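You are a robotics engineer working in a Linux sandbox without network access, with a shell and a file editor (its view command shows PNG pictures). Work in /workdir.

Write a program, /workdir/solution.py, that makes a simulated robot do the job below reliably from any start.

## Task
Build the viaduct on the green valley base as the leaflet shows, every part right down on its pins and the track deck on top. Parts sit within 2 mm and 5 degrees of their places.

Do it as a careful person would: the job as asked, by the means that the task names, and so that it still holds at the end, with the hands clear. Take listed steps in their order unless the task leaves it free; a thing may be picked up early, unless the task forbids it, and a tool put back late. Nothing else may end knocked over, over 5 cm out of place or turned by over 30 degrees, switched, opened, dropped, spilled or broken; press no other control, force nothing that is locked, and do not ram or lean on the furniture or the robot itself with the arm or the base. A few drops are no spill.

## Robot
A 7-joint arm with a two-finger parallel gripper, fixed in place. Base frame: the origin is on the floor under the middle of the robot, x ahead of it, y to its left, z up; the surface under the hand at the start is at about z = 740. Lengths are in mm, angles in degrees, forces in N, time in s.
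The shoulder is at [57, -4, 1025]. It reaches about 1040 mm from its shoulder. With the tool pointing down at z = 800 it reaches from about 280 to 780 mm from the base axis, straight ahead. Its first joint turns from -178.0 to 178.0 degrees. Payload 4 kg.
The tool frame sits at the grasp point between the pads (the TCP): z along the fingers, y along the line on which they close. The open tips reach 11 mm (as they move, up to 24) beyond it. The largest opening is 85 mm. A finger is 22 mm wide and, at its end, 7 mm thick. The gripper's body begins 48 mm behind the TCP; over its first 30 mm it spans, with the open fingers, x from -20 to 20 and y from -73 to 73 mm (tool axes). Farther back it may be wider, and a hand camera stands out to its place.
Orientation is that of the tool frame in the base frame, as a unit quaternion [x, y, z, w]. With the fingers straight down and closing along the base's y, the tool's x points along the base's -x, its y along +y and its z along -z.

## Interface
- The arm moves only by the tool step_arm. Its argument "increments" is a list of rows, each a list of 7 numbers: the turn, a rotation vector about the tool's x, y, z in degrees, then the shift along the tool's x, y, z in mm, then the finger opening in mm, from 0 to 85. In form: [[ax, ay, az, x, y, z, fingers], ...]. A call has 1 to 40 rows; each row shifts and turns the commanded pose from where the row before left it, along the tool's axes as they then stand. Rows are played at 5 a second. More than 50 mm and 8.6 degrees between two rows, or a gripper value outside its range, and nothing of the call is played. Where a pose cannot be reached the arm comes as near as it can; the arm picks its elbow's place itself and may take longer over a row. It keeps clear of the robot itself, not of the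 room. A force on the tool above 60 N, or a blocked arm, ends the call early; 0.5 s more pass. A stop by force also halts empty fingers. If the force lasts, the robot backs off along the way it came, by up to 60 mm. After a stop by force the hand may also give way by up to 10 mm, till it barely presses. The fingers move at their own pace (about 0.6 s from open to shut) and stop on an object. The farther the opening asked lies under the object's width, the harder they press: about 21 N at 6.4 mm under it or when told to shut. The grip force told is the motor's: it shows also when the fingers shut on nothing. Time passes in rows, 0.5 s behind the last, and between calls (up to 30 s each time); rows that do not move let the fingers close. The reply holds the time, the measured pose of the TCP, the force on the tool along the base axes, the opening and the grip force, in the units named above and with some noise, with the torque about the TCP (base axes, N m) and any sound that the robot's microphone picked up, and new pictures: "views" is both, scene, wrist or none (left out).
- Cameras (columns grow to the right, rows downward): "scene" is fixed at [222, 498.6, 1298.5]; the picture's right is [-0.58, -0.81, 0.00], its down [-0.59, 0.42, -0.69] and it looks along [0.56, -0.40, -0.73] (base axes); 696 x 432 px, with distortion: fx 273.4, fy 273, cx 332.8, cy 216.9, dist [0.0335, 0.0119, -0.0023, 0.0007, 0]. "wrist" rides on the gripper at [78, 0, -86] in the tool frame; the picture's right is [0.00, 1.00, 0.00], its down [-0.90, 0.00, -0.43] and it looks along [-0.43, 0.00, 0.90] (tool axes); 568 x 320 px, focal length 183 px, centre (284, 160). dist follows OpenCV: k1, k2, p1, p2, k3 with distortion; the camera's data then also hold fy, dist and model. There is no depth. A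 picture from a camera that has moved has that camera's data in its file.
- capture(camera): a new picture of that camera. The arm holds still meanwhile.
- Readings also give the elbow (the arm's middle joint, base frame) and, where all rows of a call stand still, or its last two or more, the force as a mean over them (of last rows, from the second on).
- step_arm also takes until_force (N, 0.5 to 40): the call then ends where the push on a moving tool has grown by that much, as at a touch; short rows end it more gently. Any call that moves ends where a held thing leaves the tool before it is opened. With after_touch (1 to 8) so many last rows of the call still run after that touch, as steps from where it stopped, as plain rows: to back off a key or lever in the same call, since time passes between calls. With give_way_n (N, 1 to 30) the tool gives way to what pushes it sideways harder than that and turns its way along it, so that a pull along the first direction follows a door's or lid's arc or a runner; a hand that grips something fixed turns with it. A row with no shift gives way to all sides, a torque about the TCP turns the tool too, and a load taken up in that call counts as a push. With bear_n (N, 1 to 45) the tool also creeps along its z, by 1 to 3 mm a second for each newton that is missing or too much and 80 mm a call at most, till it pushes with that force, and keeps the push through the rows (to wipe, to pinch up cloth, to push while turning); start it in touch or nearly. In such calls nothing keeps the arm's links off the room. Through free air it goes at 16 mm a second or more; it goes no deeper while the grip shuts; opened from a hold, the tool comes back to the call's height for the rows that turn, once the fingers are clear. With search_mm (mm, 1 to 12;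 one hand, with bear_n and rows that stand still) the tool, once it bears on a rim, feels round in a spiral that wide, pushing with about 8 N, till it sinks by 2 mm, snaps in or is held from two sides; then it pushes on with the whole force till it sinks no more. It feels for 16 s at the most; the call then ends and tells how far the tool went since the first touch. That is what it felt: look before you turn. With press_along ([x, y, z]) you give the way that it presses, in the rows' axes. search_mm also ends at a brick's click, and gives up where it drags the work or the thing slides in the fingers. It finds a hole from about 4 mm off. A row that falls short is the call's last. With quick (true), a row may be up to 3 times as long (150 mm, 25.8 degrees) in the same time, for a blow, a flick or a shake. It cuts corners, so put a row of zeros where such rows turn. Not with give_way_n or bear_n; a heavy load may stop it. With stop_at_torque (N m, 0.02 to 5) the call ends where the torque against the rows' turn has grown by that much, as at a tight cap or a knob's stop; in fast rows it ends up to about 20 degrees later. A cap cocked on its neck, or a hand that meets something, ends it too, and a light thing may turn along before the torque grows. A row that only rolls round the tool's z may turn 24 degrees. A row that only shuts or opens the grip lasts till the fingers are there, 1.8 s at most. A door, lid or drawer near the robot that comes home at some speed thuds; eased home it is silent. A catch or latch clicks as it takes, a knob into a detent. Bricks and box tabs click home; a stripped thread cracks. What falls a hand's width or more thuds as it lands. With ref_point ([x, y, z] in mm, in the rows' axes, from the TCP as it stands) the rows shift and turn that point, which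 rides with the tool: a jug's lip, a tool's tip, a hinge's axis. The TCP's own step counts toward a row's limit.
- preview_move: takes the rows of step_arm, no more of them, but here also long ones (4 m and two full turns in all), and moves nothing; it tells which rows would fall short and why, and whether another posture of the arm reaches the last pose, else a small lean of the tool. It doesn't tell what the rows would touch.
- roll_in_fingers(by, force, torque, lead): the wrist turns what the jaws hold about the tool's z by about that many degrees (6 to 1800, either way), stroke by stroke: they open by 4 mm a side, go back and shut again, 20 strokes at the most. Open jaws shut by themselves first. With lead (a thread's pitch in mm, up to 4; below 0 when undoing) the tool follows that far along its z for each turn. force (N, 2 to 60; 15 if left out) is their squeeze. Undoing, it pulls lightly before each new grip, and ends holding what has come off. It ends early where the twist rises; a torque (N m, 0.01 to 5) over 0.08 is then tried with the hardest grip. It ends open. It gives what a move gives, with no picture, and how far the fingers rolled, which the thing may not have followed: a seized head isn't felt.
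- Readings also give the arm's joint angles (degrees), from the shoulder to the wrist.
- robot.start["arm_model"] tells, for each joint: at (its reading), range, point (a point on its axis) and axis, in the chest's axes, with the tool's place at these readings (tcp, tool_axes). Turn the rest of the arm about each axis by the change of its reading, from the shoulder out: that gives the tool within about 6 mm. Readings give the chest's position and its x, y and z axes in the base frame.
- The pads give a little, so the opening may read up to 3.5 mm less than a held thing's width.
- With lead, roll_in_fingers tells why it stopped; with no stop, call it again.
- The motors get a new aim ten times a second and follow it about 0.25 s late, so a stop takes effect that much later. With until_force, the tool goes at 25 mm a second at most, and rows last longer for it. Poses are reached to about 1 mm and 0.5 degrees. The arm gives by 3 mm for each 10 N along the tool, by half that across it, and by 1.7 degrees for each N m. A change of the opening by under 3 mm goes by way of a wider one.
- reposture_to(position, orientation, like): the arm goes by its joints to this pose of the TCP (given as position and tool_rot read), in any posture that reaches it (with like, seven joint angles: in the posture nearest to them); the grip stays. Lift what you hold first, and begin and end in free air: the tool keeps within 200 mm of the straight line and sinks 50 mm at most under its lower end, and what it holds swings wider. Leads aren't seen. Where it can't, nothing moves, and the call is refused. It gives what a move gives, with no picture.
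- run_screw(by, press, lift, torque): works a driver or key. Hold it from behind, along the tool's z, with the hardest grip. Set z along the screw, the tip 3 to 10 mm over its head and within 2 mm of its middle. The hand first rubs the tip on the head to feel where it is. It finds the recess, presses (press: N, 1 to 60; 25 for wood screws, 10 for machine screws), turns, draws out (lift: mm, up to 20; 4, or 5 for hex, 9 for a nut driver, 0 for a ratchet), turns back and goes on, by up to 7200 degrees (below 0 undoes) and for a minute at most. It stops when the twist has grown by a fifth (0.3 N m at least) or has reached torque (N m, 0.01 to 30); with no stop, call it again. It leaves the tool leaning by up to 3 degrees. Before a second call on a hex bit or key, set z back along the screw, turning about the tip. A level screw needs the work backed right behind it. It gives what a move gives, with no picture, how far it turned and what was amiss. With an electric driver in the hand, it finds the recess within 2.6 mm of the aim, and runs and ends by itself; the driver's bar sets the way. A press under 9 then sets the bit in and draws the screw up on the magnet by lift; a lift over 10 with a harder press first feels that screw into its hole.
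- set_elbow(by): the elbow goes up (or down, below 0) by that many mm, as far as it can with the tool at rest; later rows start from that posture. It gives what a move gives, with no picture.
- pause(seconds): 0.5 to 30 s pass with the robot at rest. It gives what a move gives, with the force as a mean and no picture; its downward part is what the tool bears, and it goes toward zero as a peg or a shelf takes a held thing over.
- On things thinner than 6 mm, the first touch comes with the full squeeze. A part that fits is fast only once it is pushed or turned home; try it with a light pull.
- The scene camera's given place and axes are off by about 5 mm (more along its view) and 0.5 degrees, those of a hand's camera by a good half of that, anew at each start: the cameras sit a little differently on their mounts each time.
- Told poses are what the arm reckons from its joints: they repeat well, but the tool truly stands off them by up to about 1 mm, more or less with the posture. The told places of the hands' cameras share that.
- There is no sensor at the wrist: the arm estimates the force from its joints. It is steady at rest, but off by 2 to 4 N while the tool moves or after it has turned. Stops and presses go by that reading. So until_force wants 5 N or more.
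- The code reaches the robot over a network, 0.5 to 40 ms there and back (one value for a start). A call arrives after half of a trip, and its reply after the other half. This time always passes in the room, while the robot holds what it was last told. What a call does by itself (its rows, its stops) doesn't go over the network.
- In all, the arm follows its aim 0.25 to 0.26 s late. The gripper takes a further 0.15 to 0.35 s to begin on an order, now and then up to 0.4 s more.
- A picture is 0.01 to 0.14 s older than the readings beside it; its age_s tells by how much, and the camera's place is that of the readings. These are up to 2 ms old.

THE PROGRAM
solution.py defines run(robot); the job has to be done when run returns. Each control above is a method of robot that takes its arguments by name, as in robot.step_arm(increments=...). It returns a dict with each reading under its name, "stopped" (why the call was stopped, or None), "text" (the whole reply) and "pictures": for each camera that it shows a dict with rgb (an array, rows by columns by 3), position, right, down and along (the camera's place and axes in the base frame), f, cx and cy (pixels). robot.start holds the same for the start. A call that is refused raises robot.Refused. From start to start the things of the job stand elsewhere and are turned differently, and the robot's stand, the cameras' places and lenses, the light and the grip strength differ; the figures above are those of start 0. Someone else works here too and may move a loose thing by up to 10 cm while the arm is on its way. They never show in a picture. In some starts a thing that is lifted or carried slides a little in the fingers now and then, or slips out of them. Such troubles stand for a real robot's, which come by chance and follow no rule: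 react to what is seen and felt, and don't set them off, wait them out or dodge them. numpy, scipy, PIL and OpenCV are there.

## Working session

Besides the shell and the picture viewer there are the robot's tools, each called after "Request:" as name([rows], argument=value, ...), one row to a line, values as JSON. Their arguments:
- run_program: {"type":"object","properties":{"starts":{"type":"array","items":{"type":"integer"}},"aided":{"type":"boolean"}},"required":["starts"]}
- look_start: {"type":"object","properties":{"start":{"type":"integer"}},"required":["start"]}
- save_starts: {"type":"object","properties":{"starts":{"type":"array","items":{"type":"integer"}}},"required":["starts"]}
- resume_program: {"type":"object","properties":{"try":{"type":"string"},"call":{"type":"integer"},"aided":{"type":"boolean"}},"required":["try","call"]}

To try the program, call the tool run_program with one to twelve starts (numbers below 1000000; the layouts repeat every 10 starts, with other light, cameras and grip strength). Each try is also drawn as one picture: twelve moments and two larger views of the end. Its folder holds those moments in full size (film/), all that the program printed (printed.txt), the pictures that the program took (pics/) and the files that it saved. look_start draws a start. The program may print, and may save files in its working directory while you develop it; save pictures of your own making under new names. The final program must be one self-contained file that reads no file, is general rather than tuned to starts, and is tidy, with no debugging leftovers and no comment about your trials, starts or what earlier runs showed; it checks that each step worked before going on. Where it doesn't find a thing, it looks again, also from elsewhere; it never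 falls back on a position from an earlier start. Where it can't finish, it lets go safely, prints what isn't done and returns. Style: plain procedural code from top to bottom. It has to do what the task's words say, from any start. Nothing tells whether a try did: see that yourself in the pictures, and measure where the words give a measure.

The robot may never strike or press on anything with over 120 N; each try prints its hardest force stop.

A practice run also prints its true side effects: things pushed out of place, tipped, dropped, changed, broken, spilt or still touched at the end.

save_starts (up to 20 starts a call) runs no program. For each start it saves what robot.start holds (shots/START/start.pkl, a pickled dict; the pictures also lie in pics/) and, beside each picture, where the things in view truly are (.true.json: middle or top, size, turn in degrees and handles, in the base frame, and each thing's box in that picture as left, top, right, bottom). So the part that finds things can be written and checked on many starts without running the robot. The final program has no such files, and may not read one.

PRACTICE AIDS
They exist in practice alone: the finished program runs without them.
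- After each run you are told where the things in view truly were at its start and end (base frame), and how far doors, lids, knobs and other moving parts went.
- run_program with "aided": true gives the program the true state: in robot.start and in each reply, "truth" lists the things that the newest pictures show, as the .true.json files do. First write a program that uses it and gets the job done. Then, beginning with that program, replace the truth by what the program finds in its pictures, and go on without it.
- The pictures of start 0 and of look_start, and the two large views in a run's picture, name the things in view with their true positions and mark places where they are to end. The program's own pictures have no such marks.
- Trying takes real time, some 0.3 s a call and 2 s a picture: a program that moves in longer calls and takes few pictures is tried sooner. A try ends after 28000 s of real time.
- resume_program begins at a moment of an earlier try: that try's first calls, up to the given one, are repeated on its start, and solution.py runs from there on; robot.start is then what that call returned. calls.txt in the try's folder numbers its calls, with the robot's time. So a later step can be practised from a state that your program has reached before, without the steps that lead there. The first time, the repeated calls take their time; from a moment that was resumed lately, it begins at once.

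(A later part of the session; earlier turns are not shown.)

```bash
cd /workdir && cat src/s9_run.py; cat dev/wrap.py dev/xd.py dev/off.py dev/ed.py dev/mkx.py
```

```text
# ---------------------------------------------------------------- keeping track of the parts

def note(job, *a): a[0] == "STEP" and "_keep" in globals() and _keep(job); print(f"[{len(globals().get('_LOG', [])) - 1}]", *[np.round(x, 2) if isinstance(x, (float, np.floating)) else x for x in a])  # DBG
def dd(a, b): e = inverse(a) @ b; return np.r_[e[:3, 3], turn_of(e)]  # DBG
def all_but(things, *left_out):
    return [thing for thing in things if not any(thing is other for other in left_out)]


def lose(job, thing, place):
    """Notes that a part is no longer where it was thought to be, and where to look for it."""
    job["loose"] = all_but(job["loose"], thing)
    job["lost at"].append(np.array([*place[:2], job["table"]]))


def looks_gone(job, thing, views):
    return colour_share(thing, all_but(known_things(job), thing), views, unseen=1.0) < 0.55


def forget_gone(job, views):
    """Drops the loose parts whose places the views show empty, and tells whether there were any."""
    gone = [thing for thing in job["loose"] if looks_gone(job, thing, views)]
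    for thing in gone:
        note(job, "GONE", thing["kind"], middle_of(thing), colour_share(thing, all_but(known_things(job), thing), views, unseen=1.0))  # DBG
        lose(job, thing, middle_of(thing))
    return bool(gone)


def look_round(job, place):
    """Pictures of a place from above and from four sides."""
    views = []
    for offset in ((0, 0), (-90, -70), (-90, 70), (90, 70), (90, -70)):
        target = place + job["front"][:3, :2] @ offset
        tilt = np.interp(length(target[:2]), (400, 800), (0, 20))
        wished = vantage(job, target, heading(place), tilt, 250)
        target += (off_the_walls(job, wished) - wished)[:3, 3]
        views += look_at(job, target, heading(place), tilt, 250)
    return views


def search(job, kind):
    """Looks for lost parts where they were last seen and, if that fails, all over."""
    if not job["lost at"] and any(thing["kind"] == kind for thing in job["loose"]):
        return
    set_grip(job, 0)
    for _ in range(4):
        if job["lost at"] and missing_kinds(job):
            views = look_round(job, job["lost at"].pop(0))
            forget_gone(job, views)
            find_parts(job, views, True)
            note(job, "searched", len(views), missing_kinds(job), [(t["kind"], middle_of(t), t["pose"][2, :3], round(t["trust"], 2)) for t in job["loose"][-1:]])  # DBG
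    if missing_kinds(job):
        views = survey(job)
        forget_gone(job, views)
        find_parts(job, views, True)
        map_clutter(job, views)
        note(job, "surveyed", len(views), missing_kinds(job), [(t["kind"], middle_of(t), t["pose"][2, :3], round(t["trust"], 2)) for t in job["loose"][-1:]])  # DBG
    job["lost at"] = []


# ---------------------------------------------------------------- checking the work

def sight_work(job, view, others):
    """The small change of pose that lays the base, and what stands on it, on this picture."""
    moves = np.diag([1, 1, 1, 0, 0, 0.15])[[0, 1, 2, 5]]
    return fit_edges([job["base"]] + job["built"], others, [view], moves)[0]


def is_seated(thing):
    """Whether a part was seen at its seat with no corner higher than it should be."""
    corners = SHAPES[thing["kind"]]["corners"]
    errors = moved(thing["pose"], corners) - moved(thing["seat"], corners)
    return (thing["trust"] > 0.8 * LEAST_TRUST and errors[:, 2].max() < 2.0
            and length(errors.mean(0)[:2]) < 2.5)


def measure_at_seat(job, thing, views, moves):
    """Fits a part near its seat, in views that are lined up on the rest of the work."""
    thing["pose"] = thing["seat"]
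    others = all_but(known_things(job), thing)
    views = [dict(view, camera=inverse(sight_work(job, view, [thing])) @ view["camera"])
             for view in views]
    for some_moves in moves:
        change, share, _ = fit_edges([thing], others, views, some_moves)
        thing["pose"] = change @ thing["pose"]
    thing["trust"] = share * colour_share(thing, others, views)
    note(job, "  seated?", thing["kind"].split()[-1], dd(thing["seat"], thing["pose"]), is_seated(thing), share, thing["trust"])  # DBG


def inspect(job, thing):
    """Measures a part at its seat from near by, from the side and from above."""
    shape, away = SHAPES[thing["kind"]], heading(job["front"][:3, 1])
    to_end = 0.45 * shape["size"][0] * job["front"][:3, 0]
    set_grip(job, 0)
    views = []
    for side, tilt in itertools.product((-1, 1), (55, 20)):
        point = moved(thing["seat"], shape["middle"]) + side * to_end
        views += look_at(job, point, away + 15 * side, tilt, 170)
    all_ways = np.diag([1.5] * 3 + [turn_for(thing, 4)] * 3)
    measure_at_seat(job, thing, views, [np.diag([6, 6, 10, 0, 0, 0])[:3], all_ways, all_ways])


def check_seat(job, thing, views):
    """Counts a part as built if it is seen to sit; else it is loose where it lies, or lost."""
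    job["built"] = all_but(job["built"], thing)
    job["loose"] = all_but(job["loose"], thing) + [thing]
    measure_at_seat(job, thing, views, [level_moves(3, turn_for(thing, 3))])
    if thing["kind"] == "deck" or not is_seated(thing):
        inspect(job, thing)
    if is_seated(thing):
        job["loose"] = all_but(job["loose"], thing)
        job["built"].append(thing)
    elif thing["trust"] < LEAST_TRUST:
        lose(job, thing, thing["seat"][:3, 3])


def check_work(job):
    """Looks along the viaduct from its side and checks each part of it again."""
    away = heading(job["front"][:3, 1])
    set_grip(job, 0)
    views = []
    for x in (-150, -50, 50, 150):
        views += look_at(job, moved(job["front"], (x, 0, 65)), away, 55, 210)
    note(job, "CHECK", len(views))  # DBG
    for thing in list(job["built"]):
        near = [view for view in views if length(view["camera"][:3, 3] - middle_of(thing)) < 290]
        if near:
            check_seat(job, thing, near)


# ---------------------------------------------------------------- handling

TOUCH, PUSH = 8.0, 15.0
LONG_PARTS = ("girder", "deck")


def feel_to(job, goal, force=TOUCH):
    """Moves the tool slowly till it is there or touches something, and gives the height left."""
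    step = 3 if length(goal[:3, 3] - job["tool"][:3, 3]) < 40 else 5
    slide(job, goal, step=step, until_force=force)
    return job["tool"][2, 3] - goal[2, 3]


def rise(job):
    """Lifts the hand, gently at first, over the loose parts."""
    slide(job, hover(job["tool"], 12), step=6)
    slide(job, hover(job["tool"], max(job["table"] + 95 - tip_of(job["tool"])[2], 40)), step=20)


def let_go(job, opening):
    set_grip(job, opening)
    job["held"] = None
    rise(job)


def holds(job):
    """Whether the part is still in the fingers; one that has slipped out is noted as lost."""
    if job["held"] and job["reply"]["stopped"]:
        set_grip(job, 0)
    if job["held"] and job["opening"] < 0.5 * job["gripped"]["width"]:
        note(job, "SLIPPED", job["tool"][:3, 3])  # DBG
        lose(job, job["held"], tip_of(job["tool"]))
        job["held"] = None
    return bool(job["held"])


def backed_off(job, tool):
    """A pose over the loose parts from which the camera sees what is to come between the fingers."""
    things = obstacles(job)
    height = max(job["table"] + 95 - tip_of(tool)[2], 50)
    for share in (1, 0.5, 0):
        shift = tool[:3, 2] * (1, 1, 0) * share * height / tool[2, 2]
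        above = hover(pose(shift) @ tool, height)
        if best_posture(job, above) and room_at(job, things, above) > 10:
            break
    return above


def sight_part(job, thing):
    """Looks closely at a loose part. Gives the change of its pose, or None if things have moved."""
    view = snap(job)
    if forget_gone(job, [view]):
        return None
    change, share, amount = fit_edges([thing], all_but(known_things(job), thing), [view],
                                      level_moves(4, turn_for(thing, 5)))
    note(job, "  look", dd(thing["pose"], change @ thing["pose"])[[0, 1, 5]], share)  # DBG
    if amount and share < LEAST_TRUST:
        lose(job, thing, middle_of(thing))
        return None
    thing["pose"] = change @ thing["pose"]
    return change


def squared(in_hand, planned):
    """A part's pose in the hand once the pads have centred it and turned it flat against them."""
    error = in_hand @ inverse(planned)
    x, _, z = moved(error, (0, 0, 15)) - (0, 0, 15)
    return pose((x, 0, z)) @ turned_about(planned, (0, 0, 15), (0, turn_of(error)[1], 0))


def edge_patterns(view, clouds):
    """For each cloud of points, the strength and direction of the picture's edges at them."""
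    level = np.log(cv2.GaussianBlur(view["rgb"], (0, 0), 0.8) + 6)
    down, right = np.gradient(3 * level - 2 * level.mean(-1, keepdims=True), axis=(0, 1))
    edges = ((right + 1j * down) ** 2).sum(-1)
    edges /= np.abs(edges) + 0.08 ** 2 + ndimage.gaussian_filter(np.abs(edges), 1.5)
    patterns = np.array([ndimage.map_coordinates(edges, project(view, points).T[::-1], order=1)
                         for points in clouds])
    return unit(patterns - patterns.sum(1, keepdims=True) / max(patterns.shape[1], 1))


def grip_record(job, view):
    """How the part sits and looks between the fingers before it is lifted."""
    part = dict(job["held"], pose=view["tool"] @ job["in hand"])
    planes = blockers(all_but(known_things(job), job["held"]) + [part])
    points = moved(part["pose"], skin_points(SHAPES[part["kind"]]["bodies"], 1.2))
    points = points[length(points - view["camera"][:3, 3]) < 200]
    points = points[in_sight(view, planes, points)]
    return {"in hand": job["in hand"], "width": job["opening"],
            "points": moved(inverse(view["tool"]), points), "edges": edge_patterns(view, [points])[0]}


def slid_by(job, view):
    """How far the part has slid down since it was gripped, or None if it has moved otherwise."""
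    def likeness(tools):
        clouds = [moved(tool, job["gripped"]["points"]) for tool in tools]
        return (edge_patterns(view, clouds) @ job["gripped"]["edges"].conj()).real

    drops = np.arange(-8, 10, 0.25)
    straight = likeness([raised(view["tool"], -drop) for drop in drops])
    askew = likeness([raised(view["tool"], -drop) @ turned_about(pose((x, 0, 0)), (x, 0, 15), (0, tilt, 0))
                      for drop, x, tilt in lattice(range(-3, 9), around(3, 1.5), (-10, -5, 5, 10))])
    note(job, "  slide", drops[straight.argmax()], straight.max(), askew.max())  # DBG
    return drops[straight.argmax()] if straight.max() > max(0.42, askew.max() - 0.05) else None


def measure_in_hand(job, view):
    """Finds how the part sits in the fingers now, and tells whether it can be fitted so."""
    drop = slid_by(job, view)
    if drop is None or (abs(drop) > 1 and job["held"]["kind"] in LONG_PARTS):
        return False
    part = dict(job["held"], pose=raised(view["tool"], -drop) @ job["gripped"]["in hand"])
    change, share, _ = fit_edges([part], [], [view], level_moves(1.5, turn_for(part, 1)))
    error = inverse(part["pose"]) @ change @ part["pose"]
    note(job, "  hand", dd(np.eye(4), error)[[0, 1, 5]], share)  # DBG
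    job["in hand"] = inverse(view["tool"]) @ part["pose"] @ pose(error[:3, 3] / 2, turn_of(error) / 2)
    return share > LEAST_TRUST


def reach_for(job, plan):
    """Looks closely at the part and lowers the fingers to it. Tells whether they are there."""
    thing = plan["thing"]
    set_grip(job, plan["opening"])
    change = sight_part(job, thing) if travel(job, backed_off(job, plan["pick"])) else None
    if change is None:
        note(job, "NO PICK")  # DBG
        return False
    goal = change @ plan["pick"]
    if feel_to(job, raised(goal, 30)) < 3 and feel_to(job, goal) < 3:
        return True
    note(job, "BAD REACH", dd(goal, job["tool"]), job["reply"]["contact_force"])  # DBG
    back_away(job, plan)
    return False


def back_away(job, plan):
    """Leaves a part that was not where, or not as, it was expected."""
    let_go(job, plan["opening"])
    lose(job, plan["thing"], middle_of(plan["thing"]))
    job["misses"] += 1


def shove(job, plan):
    feel_to(job, pose(plan["shove"]) @ job["tool"])
    rise(job)
    lose(job, plan["thing"], middle_of(plan["thing"]) + plan["shove"])


def pick(job, plan, squarely):
    """Grips the part that is between the fingers, lifts it and tells whether it is held."""
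    set_grip(job, 0)
    view = snap(job)
    note(job, "  grip", job["opening"], plan["width"])  # DBG
    if not (0.8 if squarely else 0.6) * plan["width"] < job["opening"] < plan["width"] + 4:
        note(job, "BAD GRIP")  # DBG
        back_away(job, plan)
        return False
    in_hand = inverse(job["tool"]) @ plan["thing"]["pose"]
    job["held"] = plan["thing"]
    job["in hand"] = squared(in_hand, plan["in hand"]) if squarely else in_hand
    job["gripped"] = grip_record(job, view)
    rise(job)
    return holds(job)


def carry(job, goal):
    """Takes the held part to a pose and tells whether it has arrived there."""
    for _ in range(2):
        arrived = travel(job, goal)
        if not holds(job):
            return False
        if arrived:
            return True
        note(job, "NO WAY")  # DBG
    return False


def park(job, plan):
    """Sets the held part down at a free spot, where it is then looked for."""
    thing = job["held"]
    if carry(job, hover(plan["place"], 85)):
        slide(job, raised(plan["place"], 40), step=15)
        left = feel_to(job, raised(plan["place"], -1.5))
        note(job, "parked", left)  # DBG
        let_go(job, plan["release"])
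        lose(job, thing, tip_of(plan["place"]))


def lower_on(job, seat):
    """Lowers the held part on a seat by feel and gives how far above the seat it comes to rest.

    Girders and the deck go down a little aside, clear of what stands at one of their ends. A part
    that sticks on the tapers of its pins is pushed on.
    """
    def tool_at(aside, height):
        shifted = pose(aside * job["base"]["pose"][:3, 0] + 6 * UP) @ seat
        leaned = leaned_into_reach(shifted @ inverse(job["in hand"]), shifted[:3, 3])[0]
        return raised(leaned, height - 6)

    def height():
        return (job["tool"] @ job["in hand"] - seat)[2, 3]

    kind, aside = job["held"]["kind"], 0.0
    if kind == "deck":
        feel_to(job, tool_at(2, -4))
        if height() > 4.3:
            return height()
        aside = -0.5
        feel_to(job, tool_at(aside, height()))
    elif kind == "girder" and sum(step[0] == kind for step in steps_left(job)) > 1:
        feel_to(job, tool_at(2.5, 10))
        feel_to(job, tool_at(0, 7))
    feel_to(job, tool_at(aside, -5))
    if kind not in LONG_PARTS and 2 < height() < 7.3:
        note(job, "  PUSH", height())  # DBG
        feel_to(job, raised(job["tool"], -height() - 3), PUSH)
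        if not measure_in_hand(job, snap(job)):
            return np.inf
    return height()


def fit_on(job, plan, step):
    """Lowers the held part on its pins, trying a little to the sides if it doesn't go down."""
    thing = job["held"]
    thing.update(seat=plan["goal"], step=step)
    for attempt in range(4) if carry(job, hover(plan["place"], 30)) else ():
        view = snap(job)
        if not (holds(job) and measure_in_hand(job, view)):
            break
        seat = sight_work(job, view, [dict(thing, pose=view["tool"] @ job["in hand"])]) @ plan["goal"]
        seat[2, 3] = plan["goal"][2, 3]
        spread = min(0.8 + 0.15 * job["misses"], 2.4) if attempt else 0.0
        nudge = moved(flat_pose(0, 0, 0, 137.5 * job["misses"]), (spread, 0, 0))
        height = lower_on(job, pose(nudge) @ seat)
        note(job, "  lowered", nudge[:2], height, dd(plan["goal"], job["tool"] @ job["in hand"]), job["reply"]["contact_force"])  # DBG
        if not holds(job):
            break
        if -3.5 < height < 2:
            set_grip(job, plan["release"])
            job["held"] = None
            break
        job["misses"] += 1
        slide(job, hover(job["tool"], 30 + (plan["place"] - job["tool"])[2, 3]), step=8)
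    if not job["held"] and length((job["tool"] - plan["place"])[:2, 3]) < 40:
        rise(job)
        check_seat(job, thing, [snap(job)])


def put_aside(job):
    """Gets rid of a part that could not be fitted: at a free spot, or else where it came from."""
    for plan in plans_to_put_down(job) if holds(job) else ():
        park(job, plan)
        if not job["held"]:
            break


# ---------------------------------------------------------------- the job

MOST_MOVES_FOR_A_STEP = 14


def new_job(robot):
    job = {"robot": robot, "table": 740.0, "calibrated": False, "wood": None, "walls": [],
           "base": None, "built": [], "loose": [], "held": None, "lost at": [], "surveys": 0, "misses": 0,
           "hand points": {}, "grip": 85.0, "middle": np.array([470.0, 0.0])}
    job["clutter"] = [block((-1500, 1500), (-1500, 1500), (0, job["table"] + 100))]
    take_in(job, robot.start)
    job["mount"] = inverse(job["tool"]) @ told_pose(robot.start["pictures"]["wrist"])
    return job


def take_stock(job):
    """Finds the base, the walls and the parts, and tells whether building can begin."""
    set_grip(job, 0)
    for _ in range(3) if seek_base(job) else ():
        views = survey(job)
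        if calibrate(job, views) and place_base(job, views):
            find_parts(job, views, False)
            map_clutter(job, views)
            note(job, "stock", missing_kinds(job), job["table"], job["mount"][:3, 3], dd(np.eye(4), job["base"]["pose"]), min(t["trust"] for t in job["loose"]))  # DBG
            return True
    return False


def make_move(job, step):
    """Does one thing toward a step. Parts that can't be got at are looked for anew."""
    search(job, step[0])
    move, plan = plan_step(job, step)
    note(job, "STEP", step[:2], move, plan and (plan["thing"]["kind"], middle_of(plan["thing"])[:2].round(), plan["thing"]["pose"][2, :3].round(1), round(plan["cost"], 1)))  # DBG
    if not move:
        job["loose"] = [thing for thing in job["loose"] if thing["kind"] != step[0]]
    elif not reach_for(job, plan):
        return
    elif move == "shove":
        shove(job, plan)
    elif move == "park" and pick(job, plan, False):
        park(job, plan)
        put_aside(job)
    elif move == "fit" and pick(job, plan, True):
        fit_on(job, plan, step)
        put_aside(job)
        if not job["held"] and (step in steps_left(job) or not steps_left(job)):
            check_work(job)


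def build(job):
    """Works through the leaflet until it is done or one step has had all its tries."""
    moves = {step: 0 for step in LEAFLET}
    while steps_left(job) and not job["held"]:
        step = steps_left(job)[0]
        if moves[step] == MOST_MOVES_FOR_A_STEP:
            break
        if moves[step] == 0:
            job["misses"] = 0
        moves[step] += 1
        make_move(job, step)


def run(robot):
    job = new_job(robot)
    if take_stock(job):
        build(job)
        travel(job, tool_pose([*job["middle"], job["table"] + 220], heading(job["middle"]), 0))
    else:
        print("The valley base was not found.")
    for kind, x, *_ in steps_left(job):
        print(f"Not done: the {kind} at {x} mm from the middle of the base.")
    if not steps_left(job):
        print("The viaduct is built.")


# ======== development wrapper
import pickle as _pk, time as _time, traceback as _tb
_run = run
_LOG = []
_JOBS = {}
def _keep(job): _JOBS[len(_LOG) - 1] = _pk.dumps({k: v for k, v in job.items() if k not in ('robot', 'reply', 'hand points', 'dbg', 'dbg2')})
def _restore(robot, text):
    import base64, zlib
    job = _pk.loads(zlib.decompress(base64.b64decode(text))); job.update({'robot': robot, 'hand points': {}}); take_in(job, robot.start); return job
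_KNOWN = {'stopped','text','t','position','tool_rot','contact_force','torque','gripper_width','grip_force','joint angles','elbow','chest position','chest axes','truth','pictures','mean force','stops so far','hardest press of base, trunk or arm so far',"joints allow a turn about the tool's z of"}
class _Rec:
    def __init__(s, r): s.r = r; s.start = r.start; s.Refused = r.Refused; _LOG.append(('start', {}, r.start))
    def __getattr__(s, n):
        def f(**k):
            try: o = getattr(s.r, n)(**k)
            except s.r.Refused as e:
                _LOG.append((n, k, str(e))); print('#', len(_LOG) - 1, 'REFUSED', n, str(e)[:300]); raise
            _LOG.append((n, k, o))
            x = {a: b for a, b in o.items() if a not in _KNOWN and 'as much as was asked' not in (o.get('stopped') or '')}
            if x or (o.get('stopped') and 'as much as was asked' not in o['stopped']): print('#', len(_LOG) - 1, n, o.get('t'), o.get('stopped'), x)
            if n == 'reposture_to' and np.abs(np.array(o['joint angles']) - k['like']).max() > 15: print('#', len(_LOG) - 1, 'POSTURE', np.round(k['like']), o['joint angles'])
            return o
        return f
def run(robot):
    np.set_printoptions(precision=2, suppress=True, linewidth=200)
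    t0 = _time.time(); c0 = _time.process_time()
    try: _run(_Rec(robot))
    except Exception: print(_tb.format_exc())
    _pk.dump(_LOG, open('log.pkl', 'wb')); _pk.dump(_JOBS, open('jobs.pkl', 'wb'))
    print('real', round(_time.time() - t0), 'cpu', round(_time.process_time() - c0), 'pics', sum(1 for l in _LOG if isinstance(l[2], dict) and l[2].get('pictures')))
    print(' ' * 3000)

_swing0 = swing
_rng = None
def swing(job, tool, joints, halvings=2):
    t = job["held"]
    if t and halvings == 2 and "step" in t and t["step"] not in _dropped and _rng.random() < 0.4:
        _dropped.add(t["step"])
        now = np.array(job["reply"]["joint angles"]); f = _rng.uniform(0.15, 1.0)
        q = now + f * (joints - now)
        _swing0(job, arm_at(q)[0], q)
        way = unit((tool[:3, 3] - job["tool"][:3, 3]) * (1, 1, 0)) * min(25, length((tool - job["tool"])[:2, 3]) / 3) @ job["tool"][:3, :3]
        take_in(job, job["robot"].step_arm(increments=[[0, 0, 0, *map(float, way), min(job["opening"] + 6, 85)]] * 3))
        note(job, "TESTDROP", t["kind"], moved(inverse(job["front"]), job["tool"][:3, 3]).round())
        job["reply"] = dict(job["reply"], stopped="test")
        return False
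    if t and "step" in t: _dropped.add(t["step"])
    return _swing0(job, tool, joints, halvings)
_dropped = set()
_run0 = _run
def _run(robot):
    global _rng
    _rng = np.random.default_rng(int(np.asarray(robot.start["pictures"]["wrist"]["rgb"]).sum()))
    _run0(robot)
import pickle,types,os,json,glob,sys,time
from sol import *
import sol
from mont import mont
np.set_printoptions(precision=2,suppress=True,linewidth=190)
def truth(s):
    T={}
    for c in ('scene','wrist'):
        for k in (s%10,s%10+10):
            j=json.load(open(f'/workdir/shots/{k}/pics/000_{c}.true.json'))
            for t in (j if isinstance(j,list) else j.get('things',j)):
                T[(t['name'],)+tuple(np.round(t['centre'])[:2])]=t
    return list(T.values())
def load(s,run=None):
    run=run or sorted(glob.glob(f'/workdir/runs/*_start{s}'))[-1].split('/')[-1][:3]
    log=pickle.load(open(f'/workdir/runs/{run}_start{s}/log.pkl','rb'))
    job=new_job(types.SimpleNamespace(start=log[0][2]))
    f=f'/workdir/tmp/cal_{run}_{s}.pkl'
    v0=[make_view(job,job['reply'],c) for c in job['reply']['pictures']]
    if os.path.exists(f): job.update(pickle.load(open(f,'rb')))
    views=[]
    for n,k,r in log[1:]:
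        if isinstance(r,dict) and 'wrist' in (r.get('pictures') or {}):
            views.append(make_view(job,take_in(job,r),'wrist'))
            if len(views)==4 and job['wood'] is None:
                job["wood"] = np.median([view["wood"] for view in views], axis=0)
                for view in views: sort_colours(job, view, job["wood"])
                spot_base(job,views);find_walls(job,views)
            if len(views)==(12 if run=='007' else 14): break
    if not os.path.exists(f):
        calibrate(job,views)
        pickle.dump({k:job[k] for k in ('table','mount','calibrated','wood','walls','front','middle')},open(f,'wb'))
    return job,views,v0
def bgr(v): return np.ascontiguousarray(v['rgb'][...,::-1].clip(0,255).astype(np.uint8))
if __name__=='__main__':
    print(truth(0)[:3])
    for s in [0,1,2,3,4,5,6,7,8,19]:
        job,views,v0=load(s);print(s,len(truth(s)),job['table'],job['wood'])
        if s in(0,):
            mont([bgr(v) for v in views],3,'../tmp/a.png',.8)
def draw(v,things,sc=2,others=[],col=(0,255,255)):
    im=cv2.resize(bgr(v),None,fx=sc,fy=sc,interpolation=cv2.INTER_CUBIC)
    m,e=seen_edges(v,things,blockers(things+others))
    for a,b in zip(project(v,m+(e-m)*.5),project(v,m-(e-m)*.5)):
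        cv2.line(im,tuple((((a+.5)*sc-.5)*16).astype(int).tolist()),tuple((((b+.5)*sc-.5)*16).astype(int).tolist()),col,1,cv2.LINE_AA,4)
    return im
KIND={'stone abutment':'abutment','pier footing':'footing','short stone pier':'short pier','medium stone pier':'medium pier','tall stone pier':'tall pier','pier cap':'cap','girder span':'girder','track deck':'deck'}
def true_things(s,z=740):
    out=[]
    for t in truth(s):
        if t['name'] in KIND and not any(length(o['pose'][:2,3]-t['centre'][:2])<3 for o in out): out.append(dict(kind=KIND[t['name']],pose=flat_pose(*t['centre'][:2],z,t['yaw'])))
    return out
def pp(T): return np.r_[T[:3,3],heading(T[:3,0])]
def crop(im,v,p,sc=1,r=45):
    c=(project(v,np.array(p,float))*sc).round().astype(int).clip(-999,9999);return cv2.getRectSubPix(im,(2*r*sc,2*r*sc),(float(c[0]),float(c[1])))
def gray(x): return np.repeat((x*255).astype(np.uint8)[...,None],3,2)

def emb(job):
    import base64,zlib
    return base64.b64encode(zlib.compress(job if isinstance(job,bytes) else pickle.dumps({k: v for k, v in job.items() if k not in ('robot', 'reply', 'hand points', 'dbg', 'dbg2')}))).decode()
def getlog(r): return pickle.load(open(f'/workdir/runs/{r}/log.pkl','rb'))
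def getview(job,log,i,c='wrist'): return make_view(job,take_in(job,log[i][2]),c)
def getjob(a):
    r,i=a.split(':'); J=pickle.load(open(f'../runs/{r}/jobs.pkl','rb')); job=pickle.loads(J[max(k for k in J if k<=int(i))]); job['hand points']={}; job.setdefault('misses',0); return job
def topview(job,c,R=170,sc=1.3,tool=None,op=0):
    F=inverse(job['front']); c=moved(F,c); n=int(2*R*sc); im=np.full((n,n,3),255,np.uint8)
    px=lambda p:((moved(F,p)[...,:2]-c[:2])*(1,-1)*sc+n/2).astype(np.int32)
    g=lattice(range(n),range(n)); P=moved(job['front'],np.c_[(g[:,1]-n/2)/sc+c[0],-(g[:,0]-n/2)/sc+c[1],0*g[:,0]])
    im[(wall_distance(job,P)<0).reshape(n,n)]=(255,200,200); im[(np.abs(length(P[:,:2])%100)<1).reshape(n,n)]=(200,200,200)
    for b in job['clutter']: cv2.fillConvexPoly(im,cv2.convexHull(px(b['corners'])),(0,160,255))
    for t in known_things(job):
        for b in bodies_at(SHAPES[t['kind']]['bodies'],t['pose']): cv2.polylines(im,[cv2.convexHull(px(b['corners']))],True,(0,0,0))
    if tool is not None:
        for p in np.concatenate(hand_points(job,op)):
            q=moved(tool,p)
            if q[2]<job['table']+125: cv2.circle(im,tuple(px(q).tolist()),1,(0,0,255) if q[2]<job['table']+62 else (0,200,0))
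    return im
def sub(f,a,b,c=1):
    f='/workdir/src/'+[x for x in __import__('os').listdir('/workdir/src') if x.startswith(f)][0]
    s=open(f).read(); assert s.count(a)>=1,(f,a); assert c!=1 or s.count(a)==1,('many',f,a); open(f,'w').write(s.replace(a,b))
def fn(f,name,new):
    f='/workdir/src/'+[x for x in __import__('os').listdir('/workdir/src') if x.startswith(f)][0]
    s=open(f).read(); i=s.index(f'\ndef {name}(')+1; j=s.find('\n\n\n',i); j=len(s) if j<0 else j+3
    open(f,'w').write(s[:i]+(new.strip('\n')+('\n\n\n' if j<len(s) or s.endswith('\n\n\n') else '\n') if new.strip() else '')+s[j:])
from off import *
n=int(sys.argv[1]); D={}
for a in sys.argv[2:]:
    r,i=a.split(':'); D[tuple(np.round(getlog(r)[int(i)][2]['position']).tolist())]=emb(getjob(a))
open('x.py','w').write(f'''
_D={D!r}
def _run(robot):
    job=_restore(robot,_D[min(_D,key=lambda p:length(np.array(p)-robot.start['position']))])
    global LEAFLET, steps_left
    todo=steps_left(job)[:{n}]
    for k in range(14):
        if any(s in steps_left(job) for s in todo) and not job['held']: make_move(job,steps_left(job)[0])
''')
```

Request:
run_program(starts=[50,51,52,53,54,55,56,57,58,59])

```text
start 50: the program ran to its end; ended at 982 s after 467 calls; force stops 0; side effects: none; picture: runs/018_start50/film.png
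truly, at the start (base frame, mm): stone abutment middle [608.0, -347.0, 771.0], turned 78.0 degrees; stone abutment middle [449.0, 127.0, 771.0], turned 11.0 degrees; pier footing middle [418.0, -9.0, 751.0], turned -155.0 degrees; short stone pier middle [540.0, -313.0, 763.0], turned -162.0 degrees; pier cap middle [437.0, 64.0, 748.0], turned -19.0 degrees; pier footing middle [491.0, 247.0, 751.0], turned 87.0 degrees; tall stone pier middle [664.0, -215.0, 775.0], turned 65.0 degrees; pier cap middle [642.0, -42.0, 748.0], turned -87.0 degrees; pier footing middle [691.0, 41.0, 751.0], turned 82.0 degrees; medium stone pier middle [688.0, -117.0, 769.0], turned -159.0 degrees; pier cap middle [591.0, -92.0, 748.0], turned 100.0 degrees; girder span middle [713.0, 231.0, 748.0], turned 14.0 degrees; girder span middle [588.0, 90.0, 748.0], turned -96.0 degrees; girder span middle [438.0, -189.0, 748.0], turned 24.0 degrees; girder span middle [421.0, -110.0, 748.0], turned -158.0 degrees; track deck middle [535.0, -56.0, 748.0], turned -91.0 degrees
truly, at the end (base frame, mm): stone abutment middle [770.0, -247.0, 831.0], turned -90.0 degrees; stone abutment middle [770.0, 133.0, 831.0], turned 90.0 degrees; pier footing middle [770.0, -57.0, 763.0], turned 90.0 degrees; short stone pier middle [770.0, 33.0, 813.0], turned 90.0 degrees; pier cap middle [770.0, 33.0, 836.0], turned -90.0 degrees; pier footing middle [770.0, 33.0, 787.0], turned 90.0 degrees; tall stone pier middle [770.0, -57.0, 801.0], turned 90.0 degrees; pier cap middle [770.0, -147.0, 836.0], turned 89.0 degrees; pier footing middle [770.0, -147.0, 775.0], turned 90.0 degrees; medium stone pier middle [770.0, -147.0, 807.0], turned 90.0 degrees; pier cap middle [770.0, -57.0, 836.0], turned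 -90.0 degrees; girder span middle [770.0, -102.0, 848.0], turned -90.0 degrees; girder span middle [770.0, -192.0, 848.0], turned -90.0 degrees; girder span middle [770.0, 78.0, 848.0], turned 90.0 degrees; girder span middle [770.0, -12.0, 848.0], turned -90.0 degrees; track deck middle [770.0, -56.0, 857.0], turned 90.0 degrees

start 51: the program ran to its end; ended at 891 s after 427 calls; force stops 0; side effects: none; picture: runs/018_start51/film.png
truly, at the start (base frame, mm): stone abutment middle [606.0, -172.0, 771.0], turned -38.0 degrees; stone abutment middle [616.0, 161.0, 771.0], turned -178.0 degrees; pier footing middle [399.0, 251.0, 751.0], turned -94.0 degrees; short stone pier middle [703.0, -209.0, 763.0], turned 86.0 degrees; pier cap middle [623.0, -101.0, 748.0], turned 10.0 degrees; pier footing middle [458.0, 358.0, 751.0], turned -129.0 degrees; tall stone pier middle [567.0, -234.0, 775.0], turned -102.0 degrees; pier cap middle [541.0, 410.0, 748.0], turned -175.0 degrees; pier footing middle [587.0, 35.0, 751.0], turned -118.0 degrees; medium stone pier middle [540.0, -110.0, 769.0], turned 94.0 degrees; pier cap middle [558.0, 103.0, 748.0], turned -62.0 degrees; girder span middle [364.0, 149.0, 748.0], turned 120.0 degrees; girder span middle [644.0, 276.0, 748.0], turned -128.0 degrees; girder span middle [402.0, -63.0, 748.0], turned 66.0 degrees; girder span middle [378.0, -197.0, 748.0], turned 60.0 degrees; track deck middle [492.0, 43.0, 748.0], turned -90.0 degrees
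truly, at the end (base frame, mm): stone abutment middle [720.0, -148.0, 831.0], turned -90.0 degrees; stone abutment middle [720.0, 233.0, 831.0], turned 91.0 degrees; pier footing middle [720.0, -48.0, 775.0], turned 90.0 degrees; short stone pier middle [720.0, 133.0, 813.0], turned -90.0 degrees; pier cap middle [721.0, 43.0, 836.0], turned 90.0 degrees; pier footing middle [720.0, 43.0, 763.0], turned 90.0 degrees; tall stone pier middle [720.0, 43.0, 801.0], turned -90.0 degrees; pier cap middle [720.0, -48.0, 836.0], turned 90.0 degrees; pier footing middle [720.0, 133.0, 787.0], turned -90.0 degrees; medium stone pier middle [720.0, -47.0, 807.0], turned 90.0 degrees; pier cap middle [720.0, 133.0, 836.0], turned -90.0 degrees; girder span middle [720.0, -2.0, 848.0], turned -90.0 degrees; girder span middle [720.0, -92.0, 848.0], turned 90.0 degrees; girder span middle [720.0, 178.0, 848.0], turned -90.0 degrees; girder span middle [720.0, 88.0, 848.0], turned -90.0 degrees; track deck middle [720.0, 43.0, 857.0], turned 90.0 degrees

start 52: the program ran to its end; ended at 821 s after 417 calls; force stops 0; side effects: none; picture: runs/018_start52/film.png
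truly, at the start (base frame, mm): stone abutment middle [569.0, -217.0, 771.0], turned -122.0 degrees; stone abutment middle [475.0, 232.0, 771.0], turned 69.0 degrees; pier footing middle [599.0, 337.0, 751.0], turned -135.0 degrees; short stone pier middle [352.0, -234.0, 763.0], turned -45.0 degrees; pier cap middle [792.0, 285.0, 748.0], turned -23.0 degrees; pier footing middle [408.0, -10.0, 751.0], turned 176.0 degrees; tall stone pier middle [374.0, -111.0, 775.0], turned 71.0 degrees; pier cap middle [540.0, 176.0, 748.0], turned 163.0 degrees; pier footing middle [600.0, 93.0, 751.0], turned -93.0 degrees; medium stone pier middle [597.0, -114.0, 769.0], turned 110.0 degrees; pier cap middle [445.0, -289.0, 748.0], turned 178.0 degrees; girder span middle [618.0, 208.0, 748.0], turned -56.0 degrees; girder span middle [602.0, -38.0, 748.0], turned 20.0 degrees; girder span middle [349.0, 103.0, 748.0], turned 39.0 degrees; girder span middle [551.0, -308.0, 748.0], turned 33.0 degrees; track deck middle [492.0, -7.0, 748.0], turned -90.0 degrees
truly, at the end (base frame, mm): stone abutment middle [720.0, -198.0, 831.0], turned -90.0 degrees; stone abutment middle [720.0, 183.0, 831.0], turned 90.0 degrees; pier footing middle [720.0, -97.0, 775.0], turned -90.0 degrees; short stone pier middle [720.0, 83.0, 813.0], turned 90.0 degrees; pier cap middle [720.0, -98.0, 836.0], turned -90.0 degrees; pier footing middle [720.0, -8.0, 763.0], turned -90.0 degrees; tall stone pier middle [720.0, -8.0, 801.0], turned 90.0 degrees; pier cap middle [720.0, 83.0, 836.0], turned 90.0 degrees; pier footing middle [720.0, 83.0, 787.0], turned -90.0 degrees; medium stone pier middle [720.0, -97.0, 807.0], turned 90.0 degrees; pier cap middle [720.0, -8.0, 836.0], turned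 -90.0 degrees; girder span middle [720.0, -53.0, 848.0], turned 90.0 degrees; girder span middle [720.0, 37.0, 848.0], turned 90.0 degrees; girder span middle [720.0, 127.0, 848.0], turned 90.0 degrees; girder span middle [720.0, -143.0, 848.0], turned 90.0 degrees; track deck middle [720.0, -7.0, 857.0], turned 90.0 degrees

start 53: the program ran to its end; ended at 843 s after 417 calls; force stops 0; side effects: none; picture: runs/018_start53/film.png
truly, at the start (base frame, mm): stone abutment middle [506.0, -377.0, 771.0], turned -166.0 degrees; stone abutment middle [569.0, -174.0, 771.0], turned 79.0 degrees; pier footing middle [603.0, -385.0, 751.0], turned -34.0 degrees; short stone pier middle [243.0, -437.0, 763.0], turned -117.0 degrees; pier cap middle [702.0, -194.0, 748.0], turned -16.0 degrees; pier footing middle [732.0, -293.0, 751.0], turned 39.0 degrees; tall stone pier middle [362.0, -274.0, 775.0], turned -118.0 degrees; pier cap middle [345.0, -667.0, 748.0], turned -140.0 degrees; pier footing middle [654.0, -295.0, 751.0], turned 55.0 degrees; medium stone pier middle [294.0, -635.0, 769.0], turned -117.0 degrees; pier cap middle [222.0, -491.0, 748.0], turned 137.0 degrees; girder span middle [462.0, -178.0, 748.0], turned 65.0 degrees; girder span middle [584.0, -261.0, 748.0], turned 32.0 degrees; girder span middle [420.0, -463.0, 748.0], turned -9.0 degrees; girder span middle [288.0, -293.0, 748.0], turned 112.0 degrees; track deck middle [406.0, -355.0, 748.0], turned -134.0 degrees
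truly, at the end (base frame, mm): stone abutment middle [440.0, -649.0, 831.0], turned -135.0 degrees; stone abutment middle [709.0, -380.0, 831.0], turned 45.0 degrees; pier footing middle [511.0, -578.0, 775.0], turned 45.0 degrees; short stone pier middle [638.0, -451.0, 813.0], turned -135.0 degrees; pier cap middle [574.0, -515.0, 836.0], turned -135.0 degrees; pier footing middle [575.0, -515.0, 763.0], turned 45.0 degrees; tall stone pier middle [575.0, -515.0, 801.0], turned -135.0 degrees; pier cap middle [511.0, -578.0, 836.0], turned 45.0 degrees; pier footing middle [638.0, -451.0, 787.0], turned 45.0 degrees; medium stone pier middle [511.0, -578.0, 807.0], turned -135.0 degrees; pier cap middle [638.0, -451.0, 836.0], turned -134.0 degrees; girder span middle [542.0, -546.0, 848.0], turned 45.0 degrees; girder span middle [606.0, -483.0, 848.0], turned 45.0 degrees; girder span middle [670.0, -419.0, 848.0], turned -135.0 degrees; girder span middle [479.0, -610.0, 848.0], turned -135.0 degrees; track deck middle [575.0, -514.0, 857.0], turned -135.0 degrees

start 54: the program ran to its end; ended at 1076 s after 507 calls; force stops 0; side effects: none; picture: runs/018_start54/film.png
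truly, at the start (base frame, mm): stone abutment middle [390.0, -193.0, 771.0], turned 147.0 degrees; stone abutment middle [626.0, 319.0, 771.0], turned -164.0 degrees; pier footing middle [556.0, 245.0, 751.0], turned 125.0 degrees; short stone pier middle [418.0, -73.0, 763.0], turned 109.0 degrees; pier cap middle [437.0, 358.0, 748.0], turned -133.0 degrees; pier footing middle [604.0, -60.0, 751.0], turned 103.0 degrees; tall stone pier middle [324.0, -97.0, 775.0], turned -178.0 degrees; pier cap middle [711.0, 309.0, 748.0], turned 50.0 degrees; pier footing middle [591.0, 78.0, 751.0], turned -174.0 degrees; medium stone pier middle [650.0, 134.0, 769.0], turned -62.0 degrees; pier cap middle [374.0, 35.0, 748.0], turned 95.0 degrees; girder span middle [401.0, 232.0, 748.0], turned 51.0 degrees; girder span middle [647.0, 52.0, 748.0], turned -84.0 degrees; girder span middle [521.0, -214.0, 748.0], turned -16.0 degrees; girder span middle [563.0, -140.0, 748.0], turned -31.0 degrees; track deck middle [477.0, 103.0, 748.0], turned -90.0 degrees
truly, at the end (base frame, mm): stone abutment middle [720.0, -147.0, 831.0], turned -89.0 degrees; stone abutment middle [720.0, 233.0, 831.0], turned 90.0 degrees; pier footing middle [720.0, -47.0, 775.0], turned 90.0 degrees; short stone pier middle [720.0, 133.0, 813.0], turned -90.0 degrees; pier cap middle [720.0, 133.0, 836.0], turned 91.0 degrees; pier footing middle [720.0, 43.0, 763.0], turned -90.0 degrees; tall stone pier middle [720.0, 43.0, 801.0], turned 90.0 degrees; pier cap middle [720.0, -47.0, 836.0], turned 90.0 degrees; pier footing middle [720.0, 133.0, 787.0], turned 90.0 degrees; medium stone pier middle [721.0, -47.0, 807.0], turned -90.0 degrees; pier cap middle [720.0, 43.0, 836.0],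 turned -90.0 degrees; girder span middle [720.0, 178.0, 848.0], turned -90.0 degrees; girder span middle [720.0, -92.0, 848.0], turned 90.0 degrees; girder span middle [720.0, -2.0, 848.0], turned 90.0 degrees; girder span middle [720.0, 88.0, 848.0], turned 90.0 degrees; track deck middle [720.0, 44.0, 857.0], turned 90.0 degrees

start 55: the program ran to its end; ended at 1272 s after 604 calls; force stops 0; side effects: none; picture: runs/018_start55/film.png
truly, at the start (base frame, mm): stone abutment middle [448.0, -155.0, 771.0], turned 5.0 degrees; stone abutment middle [629.0, 359.0, 771.0], turned -176.0 degrees; pier footing middle [780.0, 318.0, 751.0], turned 3.0 degrees; short stone pier middle [654.0, -243.0, 763.0], turned 141.0 degrees; pier cap middle [478.0, 43.0, 748.0], turned -75.0 degrees; pier footing middle [649.0, 75.0, 751.0], turned 79.0 degrees; tall stone pier middle [731.0, -205.0, 775.0], turned -37.0 degrees; pier cap middle [673.0, -99.0, 748.0], turned 24.0 degrees; pier footing middle [647.0, 243.0, 751.0], turned -18.0 degrees; medium stone pier middle [616.0, -143.0, 769.0], turned -95.0 degrees; pier cap middle [535.0, -183.0, 748.0], turned 31.0 degrees; girder span middle [675.0, 1.0, 748.0], turned -30.0 degrees; girder span middle [441.0, 293.0, 748.0], turned -175.0 degrees; girder span middle [395.0, 68.0, 748.0], turned -29.0 degrees; girder span middle [456.0, -62.0, 748.0], turned 154.0 degrees; track deck middle [557.0, 113.0, 748.0], turned -92.0 degrees
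truly, at the end (base frame, mm): stone abutment middle [770.0, -147.0, 831.0], turned -90.0 degrees; stone abutment middle [770.0, 233.0, 831.0], turned 90.0 degrees; pier footing middle [770.0, -47.0, 775.0], turned -90.0 degrees; short stone pier middle [770.0, 133.0, 813.0], turned -89.0 degrees; pier cap middle [770.0, -47.0, 836.0], turned 89.0 degrees; pier footing middle [770.0, 133.0, 787.0], turned 90.0 degrees; tall stone pier middle [770.0, 43.0, 801.0], turned -90.0 degrees; pier cap middle [770.0, 43.0, 836.0], turned -91.0 degrees; pier footing middle [770.0, 43.0, 763.0], turned -90.0 degrees; medium stone pier middle [770.0, -47.0, 807.0], turned 90.0 degrees; pier cap middle [770.0, 133.0, 836.0], turned 90.0 degrees; girder span middle [770.0, 88.0, 848.0], turned 90.0 degrees; girder span middle [770.0, -2.0, 848.0], turned -90.0 degrees; girder span middle [770.0, 178.0, 848.0], turned -90.0 degrees; girder span middle [770.0, -92.0, 848.0], turned -90.0 degrees; track deck middle [770.0, 44.0, 857.0], turned -90.0 degrees

start 56: the program ran to its end; ended at 1431 s after 498 calls; force stops 0; side effects: none; picture: runs/018_start56/film.png
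truly, at the start (base frame, mm): stone abutment middle [795.0, -266.0, 771.0], turned 22.0 degrees; stone abutment middle [361.0, 102.0, 771.0], turned 108.0 degrees; pier footing middle [513.0, 265.0, 751.0], turned 58.0 degrees; short stone pier middle [318.0, -243.0, 763.0], turned -23.0 degrees; pier cap middle [704.0, -307.0, 748.0], turned -179.0 degrees; pier footing middle [433.0, 48.0, 751.0], turned -129.0 degrees; tall stone pier middle [371.0, -128.0, 775.0], turned -11.0 degrees; pier cap middle [582.0, 201.0, 748.0], turned 166.0 degrees; pier footing middle [594.0, 62.0, 751.0], turned 152.0 degrees; medium stone pier middle [644.0, -170.0, 769.0], turned -174.0 degrees; pier cap middle [449.0, -68.0, 748.0], turned 145.0 degrees; girder span middle [689.0, 196.0, 748.0], turned 47.0 degrees; girder span middle [602.0, -40.0, 748.0], turned 25.0 degrees; girder span middle [572.0, -227.0, 748.0], turned 121.0 degrees; girder span middle [424.0, -305.0, 748.0], turned 118.0 degrees; track deck middle [505.0, -63.0, 748.0], turned -90.0 degrees
truly, at the end (base frame, mm): stone abutment middle [720.0, 133.0, 831.0], turned 90.0 degrees; stone abutment middle [576.0, 97.0, 768.0], turned 163.0 degrees; pier footing middle [513.0, 265.0, 751.0], turned 58.0 degrees; short stone pier middle [318.0, -243.0, 763.0], turned -23.0 degrees; pier footing middle [433.0, 48.0, 751.0], turned -129.0 degrees; tall stone pier middle [371.0, -128.0, 775.0], turned -11.0 degrees; pier cap middle [582.0, 201.0, 748.0], turned 166.0 degrees; pier footing middle [610.0, 59.0, 751.0], turned 163.0 degrees; medium stone pier middle [644.0, -170.0, 769.0], turned -174.0 degrees; pier cap middle [449.0, -68.0, 748.0], turned 145.0 degrees; girder span middle [689.0, 196.0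, 748.0], turned 47.0 degrees; girder span middle [607.0, -41.0, 748.0], turned 28.0 degrees; girder span middle [572.0, -227.0, 748.0], turned 121.0 degrees; girder span middle [424.0, -305.0, 748.0], turned 118.0 degrees; track deck middle [542.0, -81.0, 751.0], turned -107.0 degrees; viaduct leaflet middle [895.0, 7.0, 873.0], turned -91.0 degrees

start 57: the program ran to its end; ended at 812 s after 264 calls; force stops 0; side effects: none; picture: runs/018_start57/film.png
truly, at the start (base frame, mm): stone abutment middle [463.0, 14.0, 771.0], turned 24.0 degrees; stone abutment middle [791.0, 287.0, 771.0], turned 57.0 degrees; pier footing middle [441.0, 160.0, 751.0], turned -89.0 degrees; short stone pier middle [538.0, -290.0, 763.0], turned 148.0 degrees; pier cap middle [507.0, -117.0, 748.0], turned -8.0 degrees; pier footing middle [429.0, 226.0, 751.0], turned 101.0 degrees; tall stone pier middle [422.0, -115.0, 775.0], turned -84.0 degrees; pier cap middle [663.0, -4.0, 748.0], turned 4.0 degrees; pier footing middle [631.0, 286.0, 751.0], turned 118.0 degrees; medium stone pier middle [638.0, -202.0, 769.0], turned -69.0 degrees; girder span middle [662.0, 99.0, 748.0], turned -102.0 degrees; girder span middle [719.0, 228.0, 748.0], turned 5.0 degrees; girder span middle [412.0, -211.0, 748.0], turned 17.0 degrees; girder span middle [676.0, -82.0, 748.0], turned 156.0 degrees; track deck middle [563.0, -27.0, 748.0], turned -88.0 degrees; concrete buffer stop middle [544.0, 398.0, 754.0], turned -2.0 degrees
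truly, at the end (base frame, mm): stone abutment middle [770.0, -197.0, 831.0], turned -90.0 degrees; stone abutment middle [770.0, 183.0, 831.0], turned 90.0 degrees; pier footing middle [770.0, 83.0, 787.0], turned -90.0 degrees; short stone pier middle [770.0, 83.0, 813.0], turned -90.0 degrees; pier cap middle [770.0, -7.0, 836.0], turned -90.0 degrees; pier footing middle [770.0, -7.0, 763.0], turned 90.0 degrees; tall stone pier middle [770.0, -7.0, 801.0], turned 90.0 degrees; pier cap middle [770.0, 83.0, 836.0], turned -90.0 degrees; pier footing middle [770.0, -97.0, 775.0], turned 90.0 degrees; medium stone pier middle [770.0, -97.0, 807.0], turned -90.0 degrees; girder span middle [662.0, 99.0, 748.0], turned -102.0 degrees; girder span middle [719.0, 228.0, 748.0], turned 5.0 degrees; girder span middle [412.0, -211.0, 748.0], turned 17.0 degrees; girder span middle [676.0, -82.0, 748.0], turned 156.0 degrees; track deck middle [563.0, -27.0, 748.0], turned -88.0 degrees; viaduct leaflet middle [943.0, -24.0, 873.0], turned -93.0 degrees

start 58: the program ran to its end; ended at 794 s after 381 calls; force stops 0; side effects: none; picture: runs/018_start58/film.png
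truly, at the start (base frame, mm): stone abutment middle [450.0, -42.0, 771.0], turned 55.0 degrees; stone abutment middle [477.0, 203.0, 771.0], turned -41.0 degrees; pier footing middle [613.0, 119.0, 751.0], turned -8.0 degrees; short stone pier middle [622.0, 44.0, 763.0], turned -174.0 degrees; pier cap middle [693.0, -75.0, 748.0], turned -99.0 degrees; pier footing middle [818.0, 335.0, 751.0], turned -42.0 degrees; tall stone pier middle [591.0, -60.0, 775.0], turned -164.0 degrees; pier cap middle [723.0, -208.0, 748.0], turned -154.0 degrees; pier footing middle [477.0, 66.0, 751.0], turned -139.0 degrees; medium stone pier middle [687.0, 63.0, 769.0], turned -132.0 degrees; pier cap middle [381.0, 47.0, 748.0], turned -68.0 degrees; girder span middle [609.0, 266.0, 748.0], turned 160.0 degrees; girder span middle [548.0, 358.0, 748.0], turned 22.0 degrees; girder span middle [646.0, -196.0, 748.0], turned -110.0 degrees; girder span middle [438.0, -171.0, 748.0], turned -154.0 degrees; track deck middle [542.0, 43.0, 748.0], turned -90.0 degrees
truly, at the end (base frame, mm): stone abutment middle [770.0, -148.0, 831.0], turned -90.0 degrees; stone abutment middle [770.0, 232.0, 831.0], turned 90.0 degrees; pier footing middle [770.0, 42.0, 763.0], turned 90.0 degrees; short stone pier middle [770.0, 133.0, 813.0], turned 90.0 degrees; pier cap middle [770.0, 42.0, 836.0], turned -91.0 degrees; pier footing middle [770.0, -48.0, 775.0], turned -90.0 degrees; tall stone pier middle [770.0, 42.0, 801.0], turned -90.0 degrees; pier cap middle [770.0, -48.0, 836.0], turned 90.0 degrees; pier footing middle [770.0, 132.0, 787.0], turned -90.0 degrees; medium stone pier middle [770.0, -48.0, 807.0], turned 90.0 degrees; pier cap middle [770.0, 133.0, 836.0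], turned -90.0 degrees; girder span middle [770.0, -3.0, 848.0], turned -90.0 degrees; girder span middle [770.0, 87.0, 848.0], turned 90.0 degrees; girder span middle [770.0, 178.0, 848.0], turned 90.0 degrees; girder span middle [771.0, -92.0, 848.0], turned 90.0 degrees; track deck middle [770.0, 43.0, 857.0], turned -90.0 degrees

start 59: the program ran to its end; ended at 1211 s after 569 calls; force stops 0; side effects: none; picture: runs/018_start59/film.png
truly, at the start (base frame, mm): stone abutment middle [447.0, -140.0, 771.0], turned 167.0 degrees; stone abutment middle [579.0, 53.0, 771.0], turned -170.0 degrees; pier footing middle [777.0, 176.0, 751.0], turned 46.0 degrees; short stone pier middle [568.0, -402.0, 763.0], turned -124.0 degrees; pier cap middle [602.0, -120.0, 748.0], turned 38.0 degrees; pier footing middle [645.0, -8.0, 751.0], turned -174.0 degrees; tall stone pier middle [579.0, -239.0, 775.0], turned -103.0 degrees; pier cap middle [361.0, -119.0, 748.0], turned -153.0 degrees; pier footing middle [671.0, 177.0, 751.0], turned 10.0 degrees; medium stone pier middle [618.0, -300.0, 769.0], turned 12.0 degrees; pier cap middle [651.0, -243.0, 748.0], turned -163.0 degrees; girder span middle [427.0, 160.0, 748.0], turned 151.0 degrees; girder span middle [378.0, 30.0, 748.0], turned -81.0 degrees; girder span middle [444.0, -307.0, 748.0], turned 168.0 degrees; girder span middle [392.0, -201.0, 748.0], turned 176.0 degrees; track deck middle [510.0, -70.0, 748.0], turned -90.0 degrees
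truly, at the end (base frame, mm): stone abutment middle [720.0, 83.0, 831.0], turned 90.0 degrees; stone abutment middle [720.0, -297.0, 831.0], turned -90.0 degrees; pier footing middle [720.0, -107.0, 763.0], turned 90.0 degrees; short stone pier middle [720.0, -17.0, 813.0], turned 90.0 degrees; pier cap middle [720.0, -18.0, 836.0], turned 90.0 degrees; pier footing middle [720.0, -197.0, 775.0], turned -90.0 degrees; tall stone pier middle [720.0, -108.0, 801.0], turned -90.0 degrees; pier cap middle [720.0, -107.0, 836.0], turned 91.0 degrees; pier footing middle [720.0, -17.0, 787.0], turned -90.0 degrees; medium stone pier middle [720.0, -198.0, 807.0], turned -90.0 degrees; pier cap middle [721.0, -198.0, 836.0], turned 90.0 degrees; girder span middle [720.0, -63.0, 848.0], turned -90.0 degrees; girder span middle [720.0, -242.0, 848.0], turned 90.0 degrees; girder span middle [720.0, 27.0, 848.0], turned -90.0 degrees; girder span middle [720.0, -152.0, 848.0], turned -90.0 degrees; track deck middle [720.0, -108.0, 857.0], turned -90.0 degrees
```

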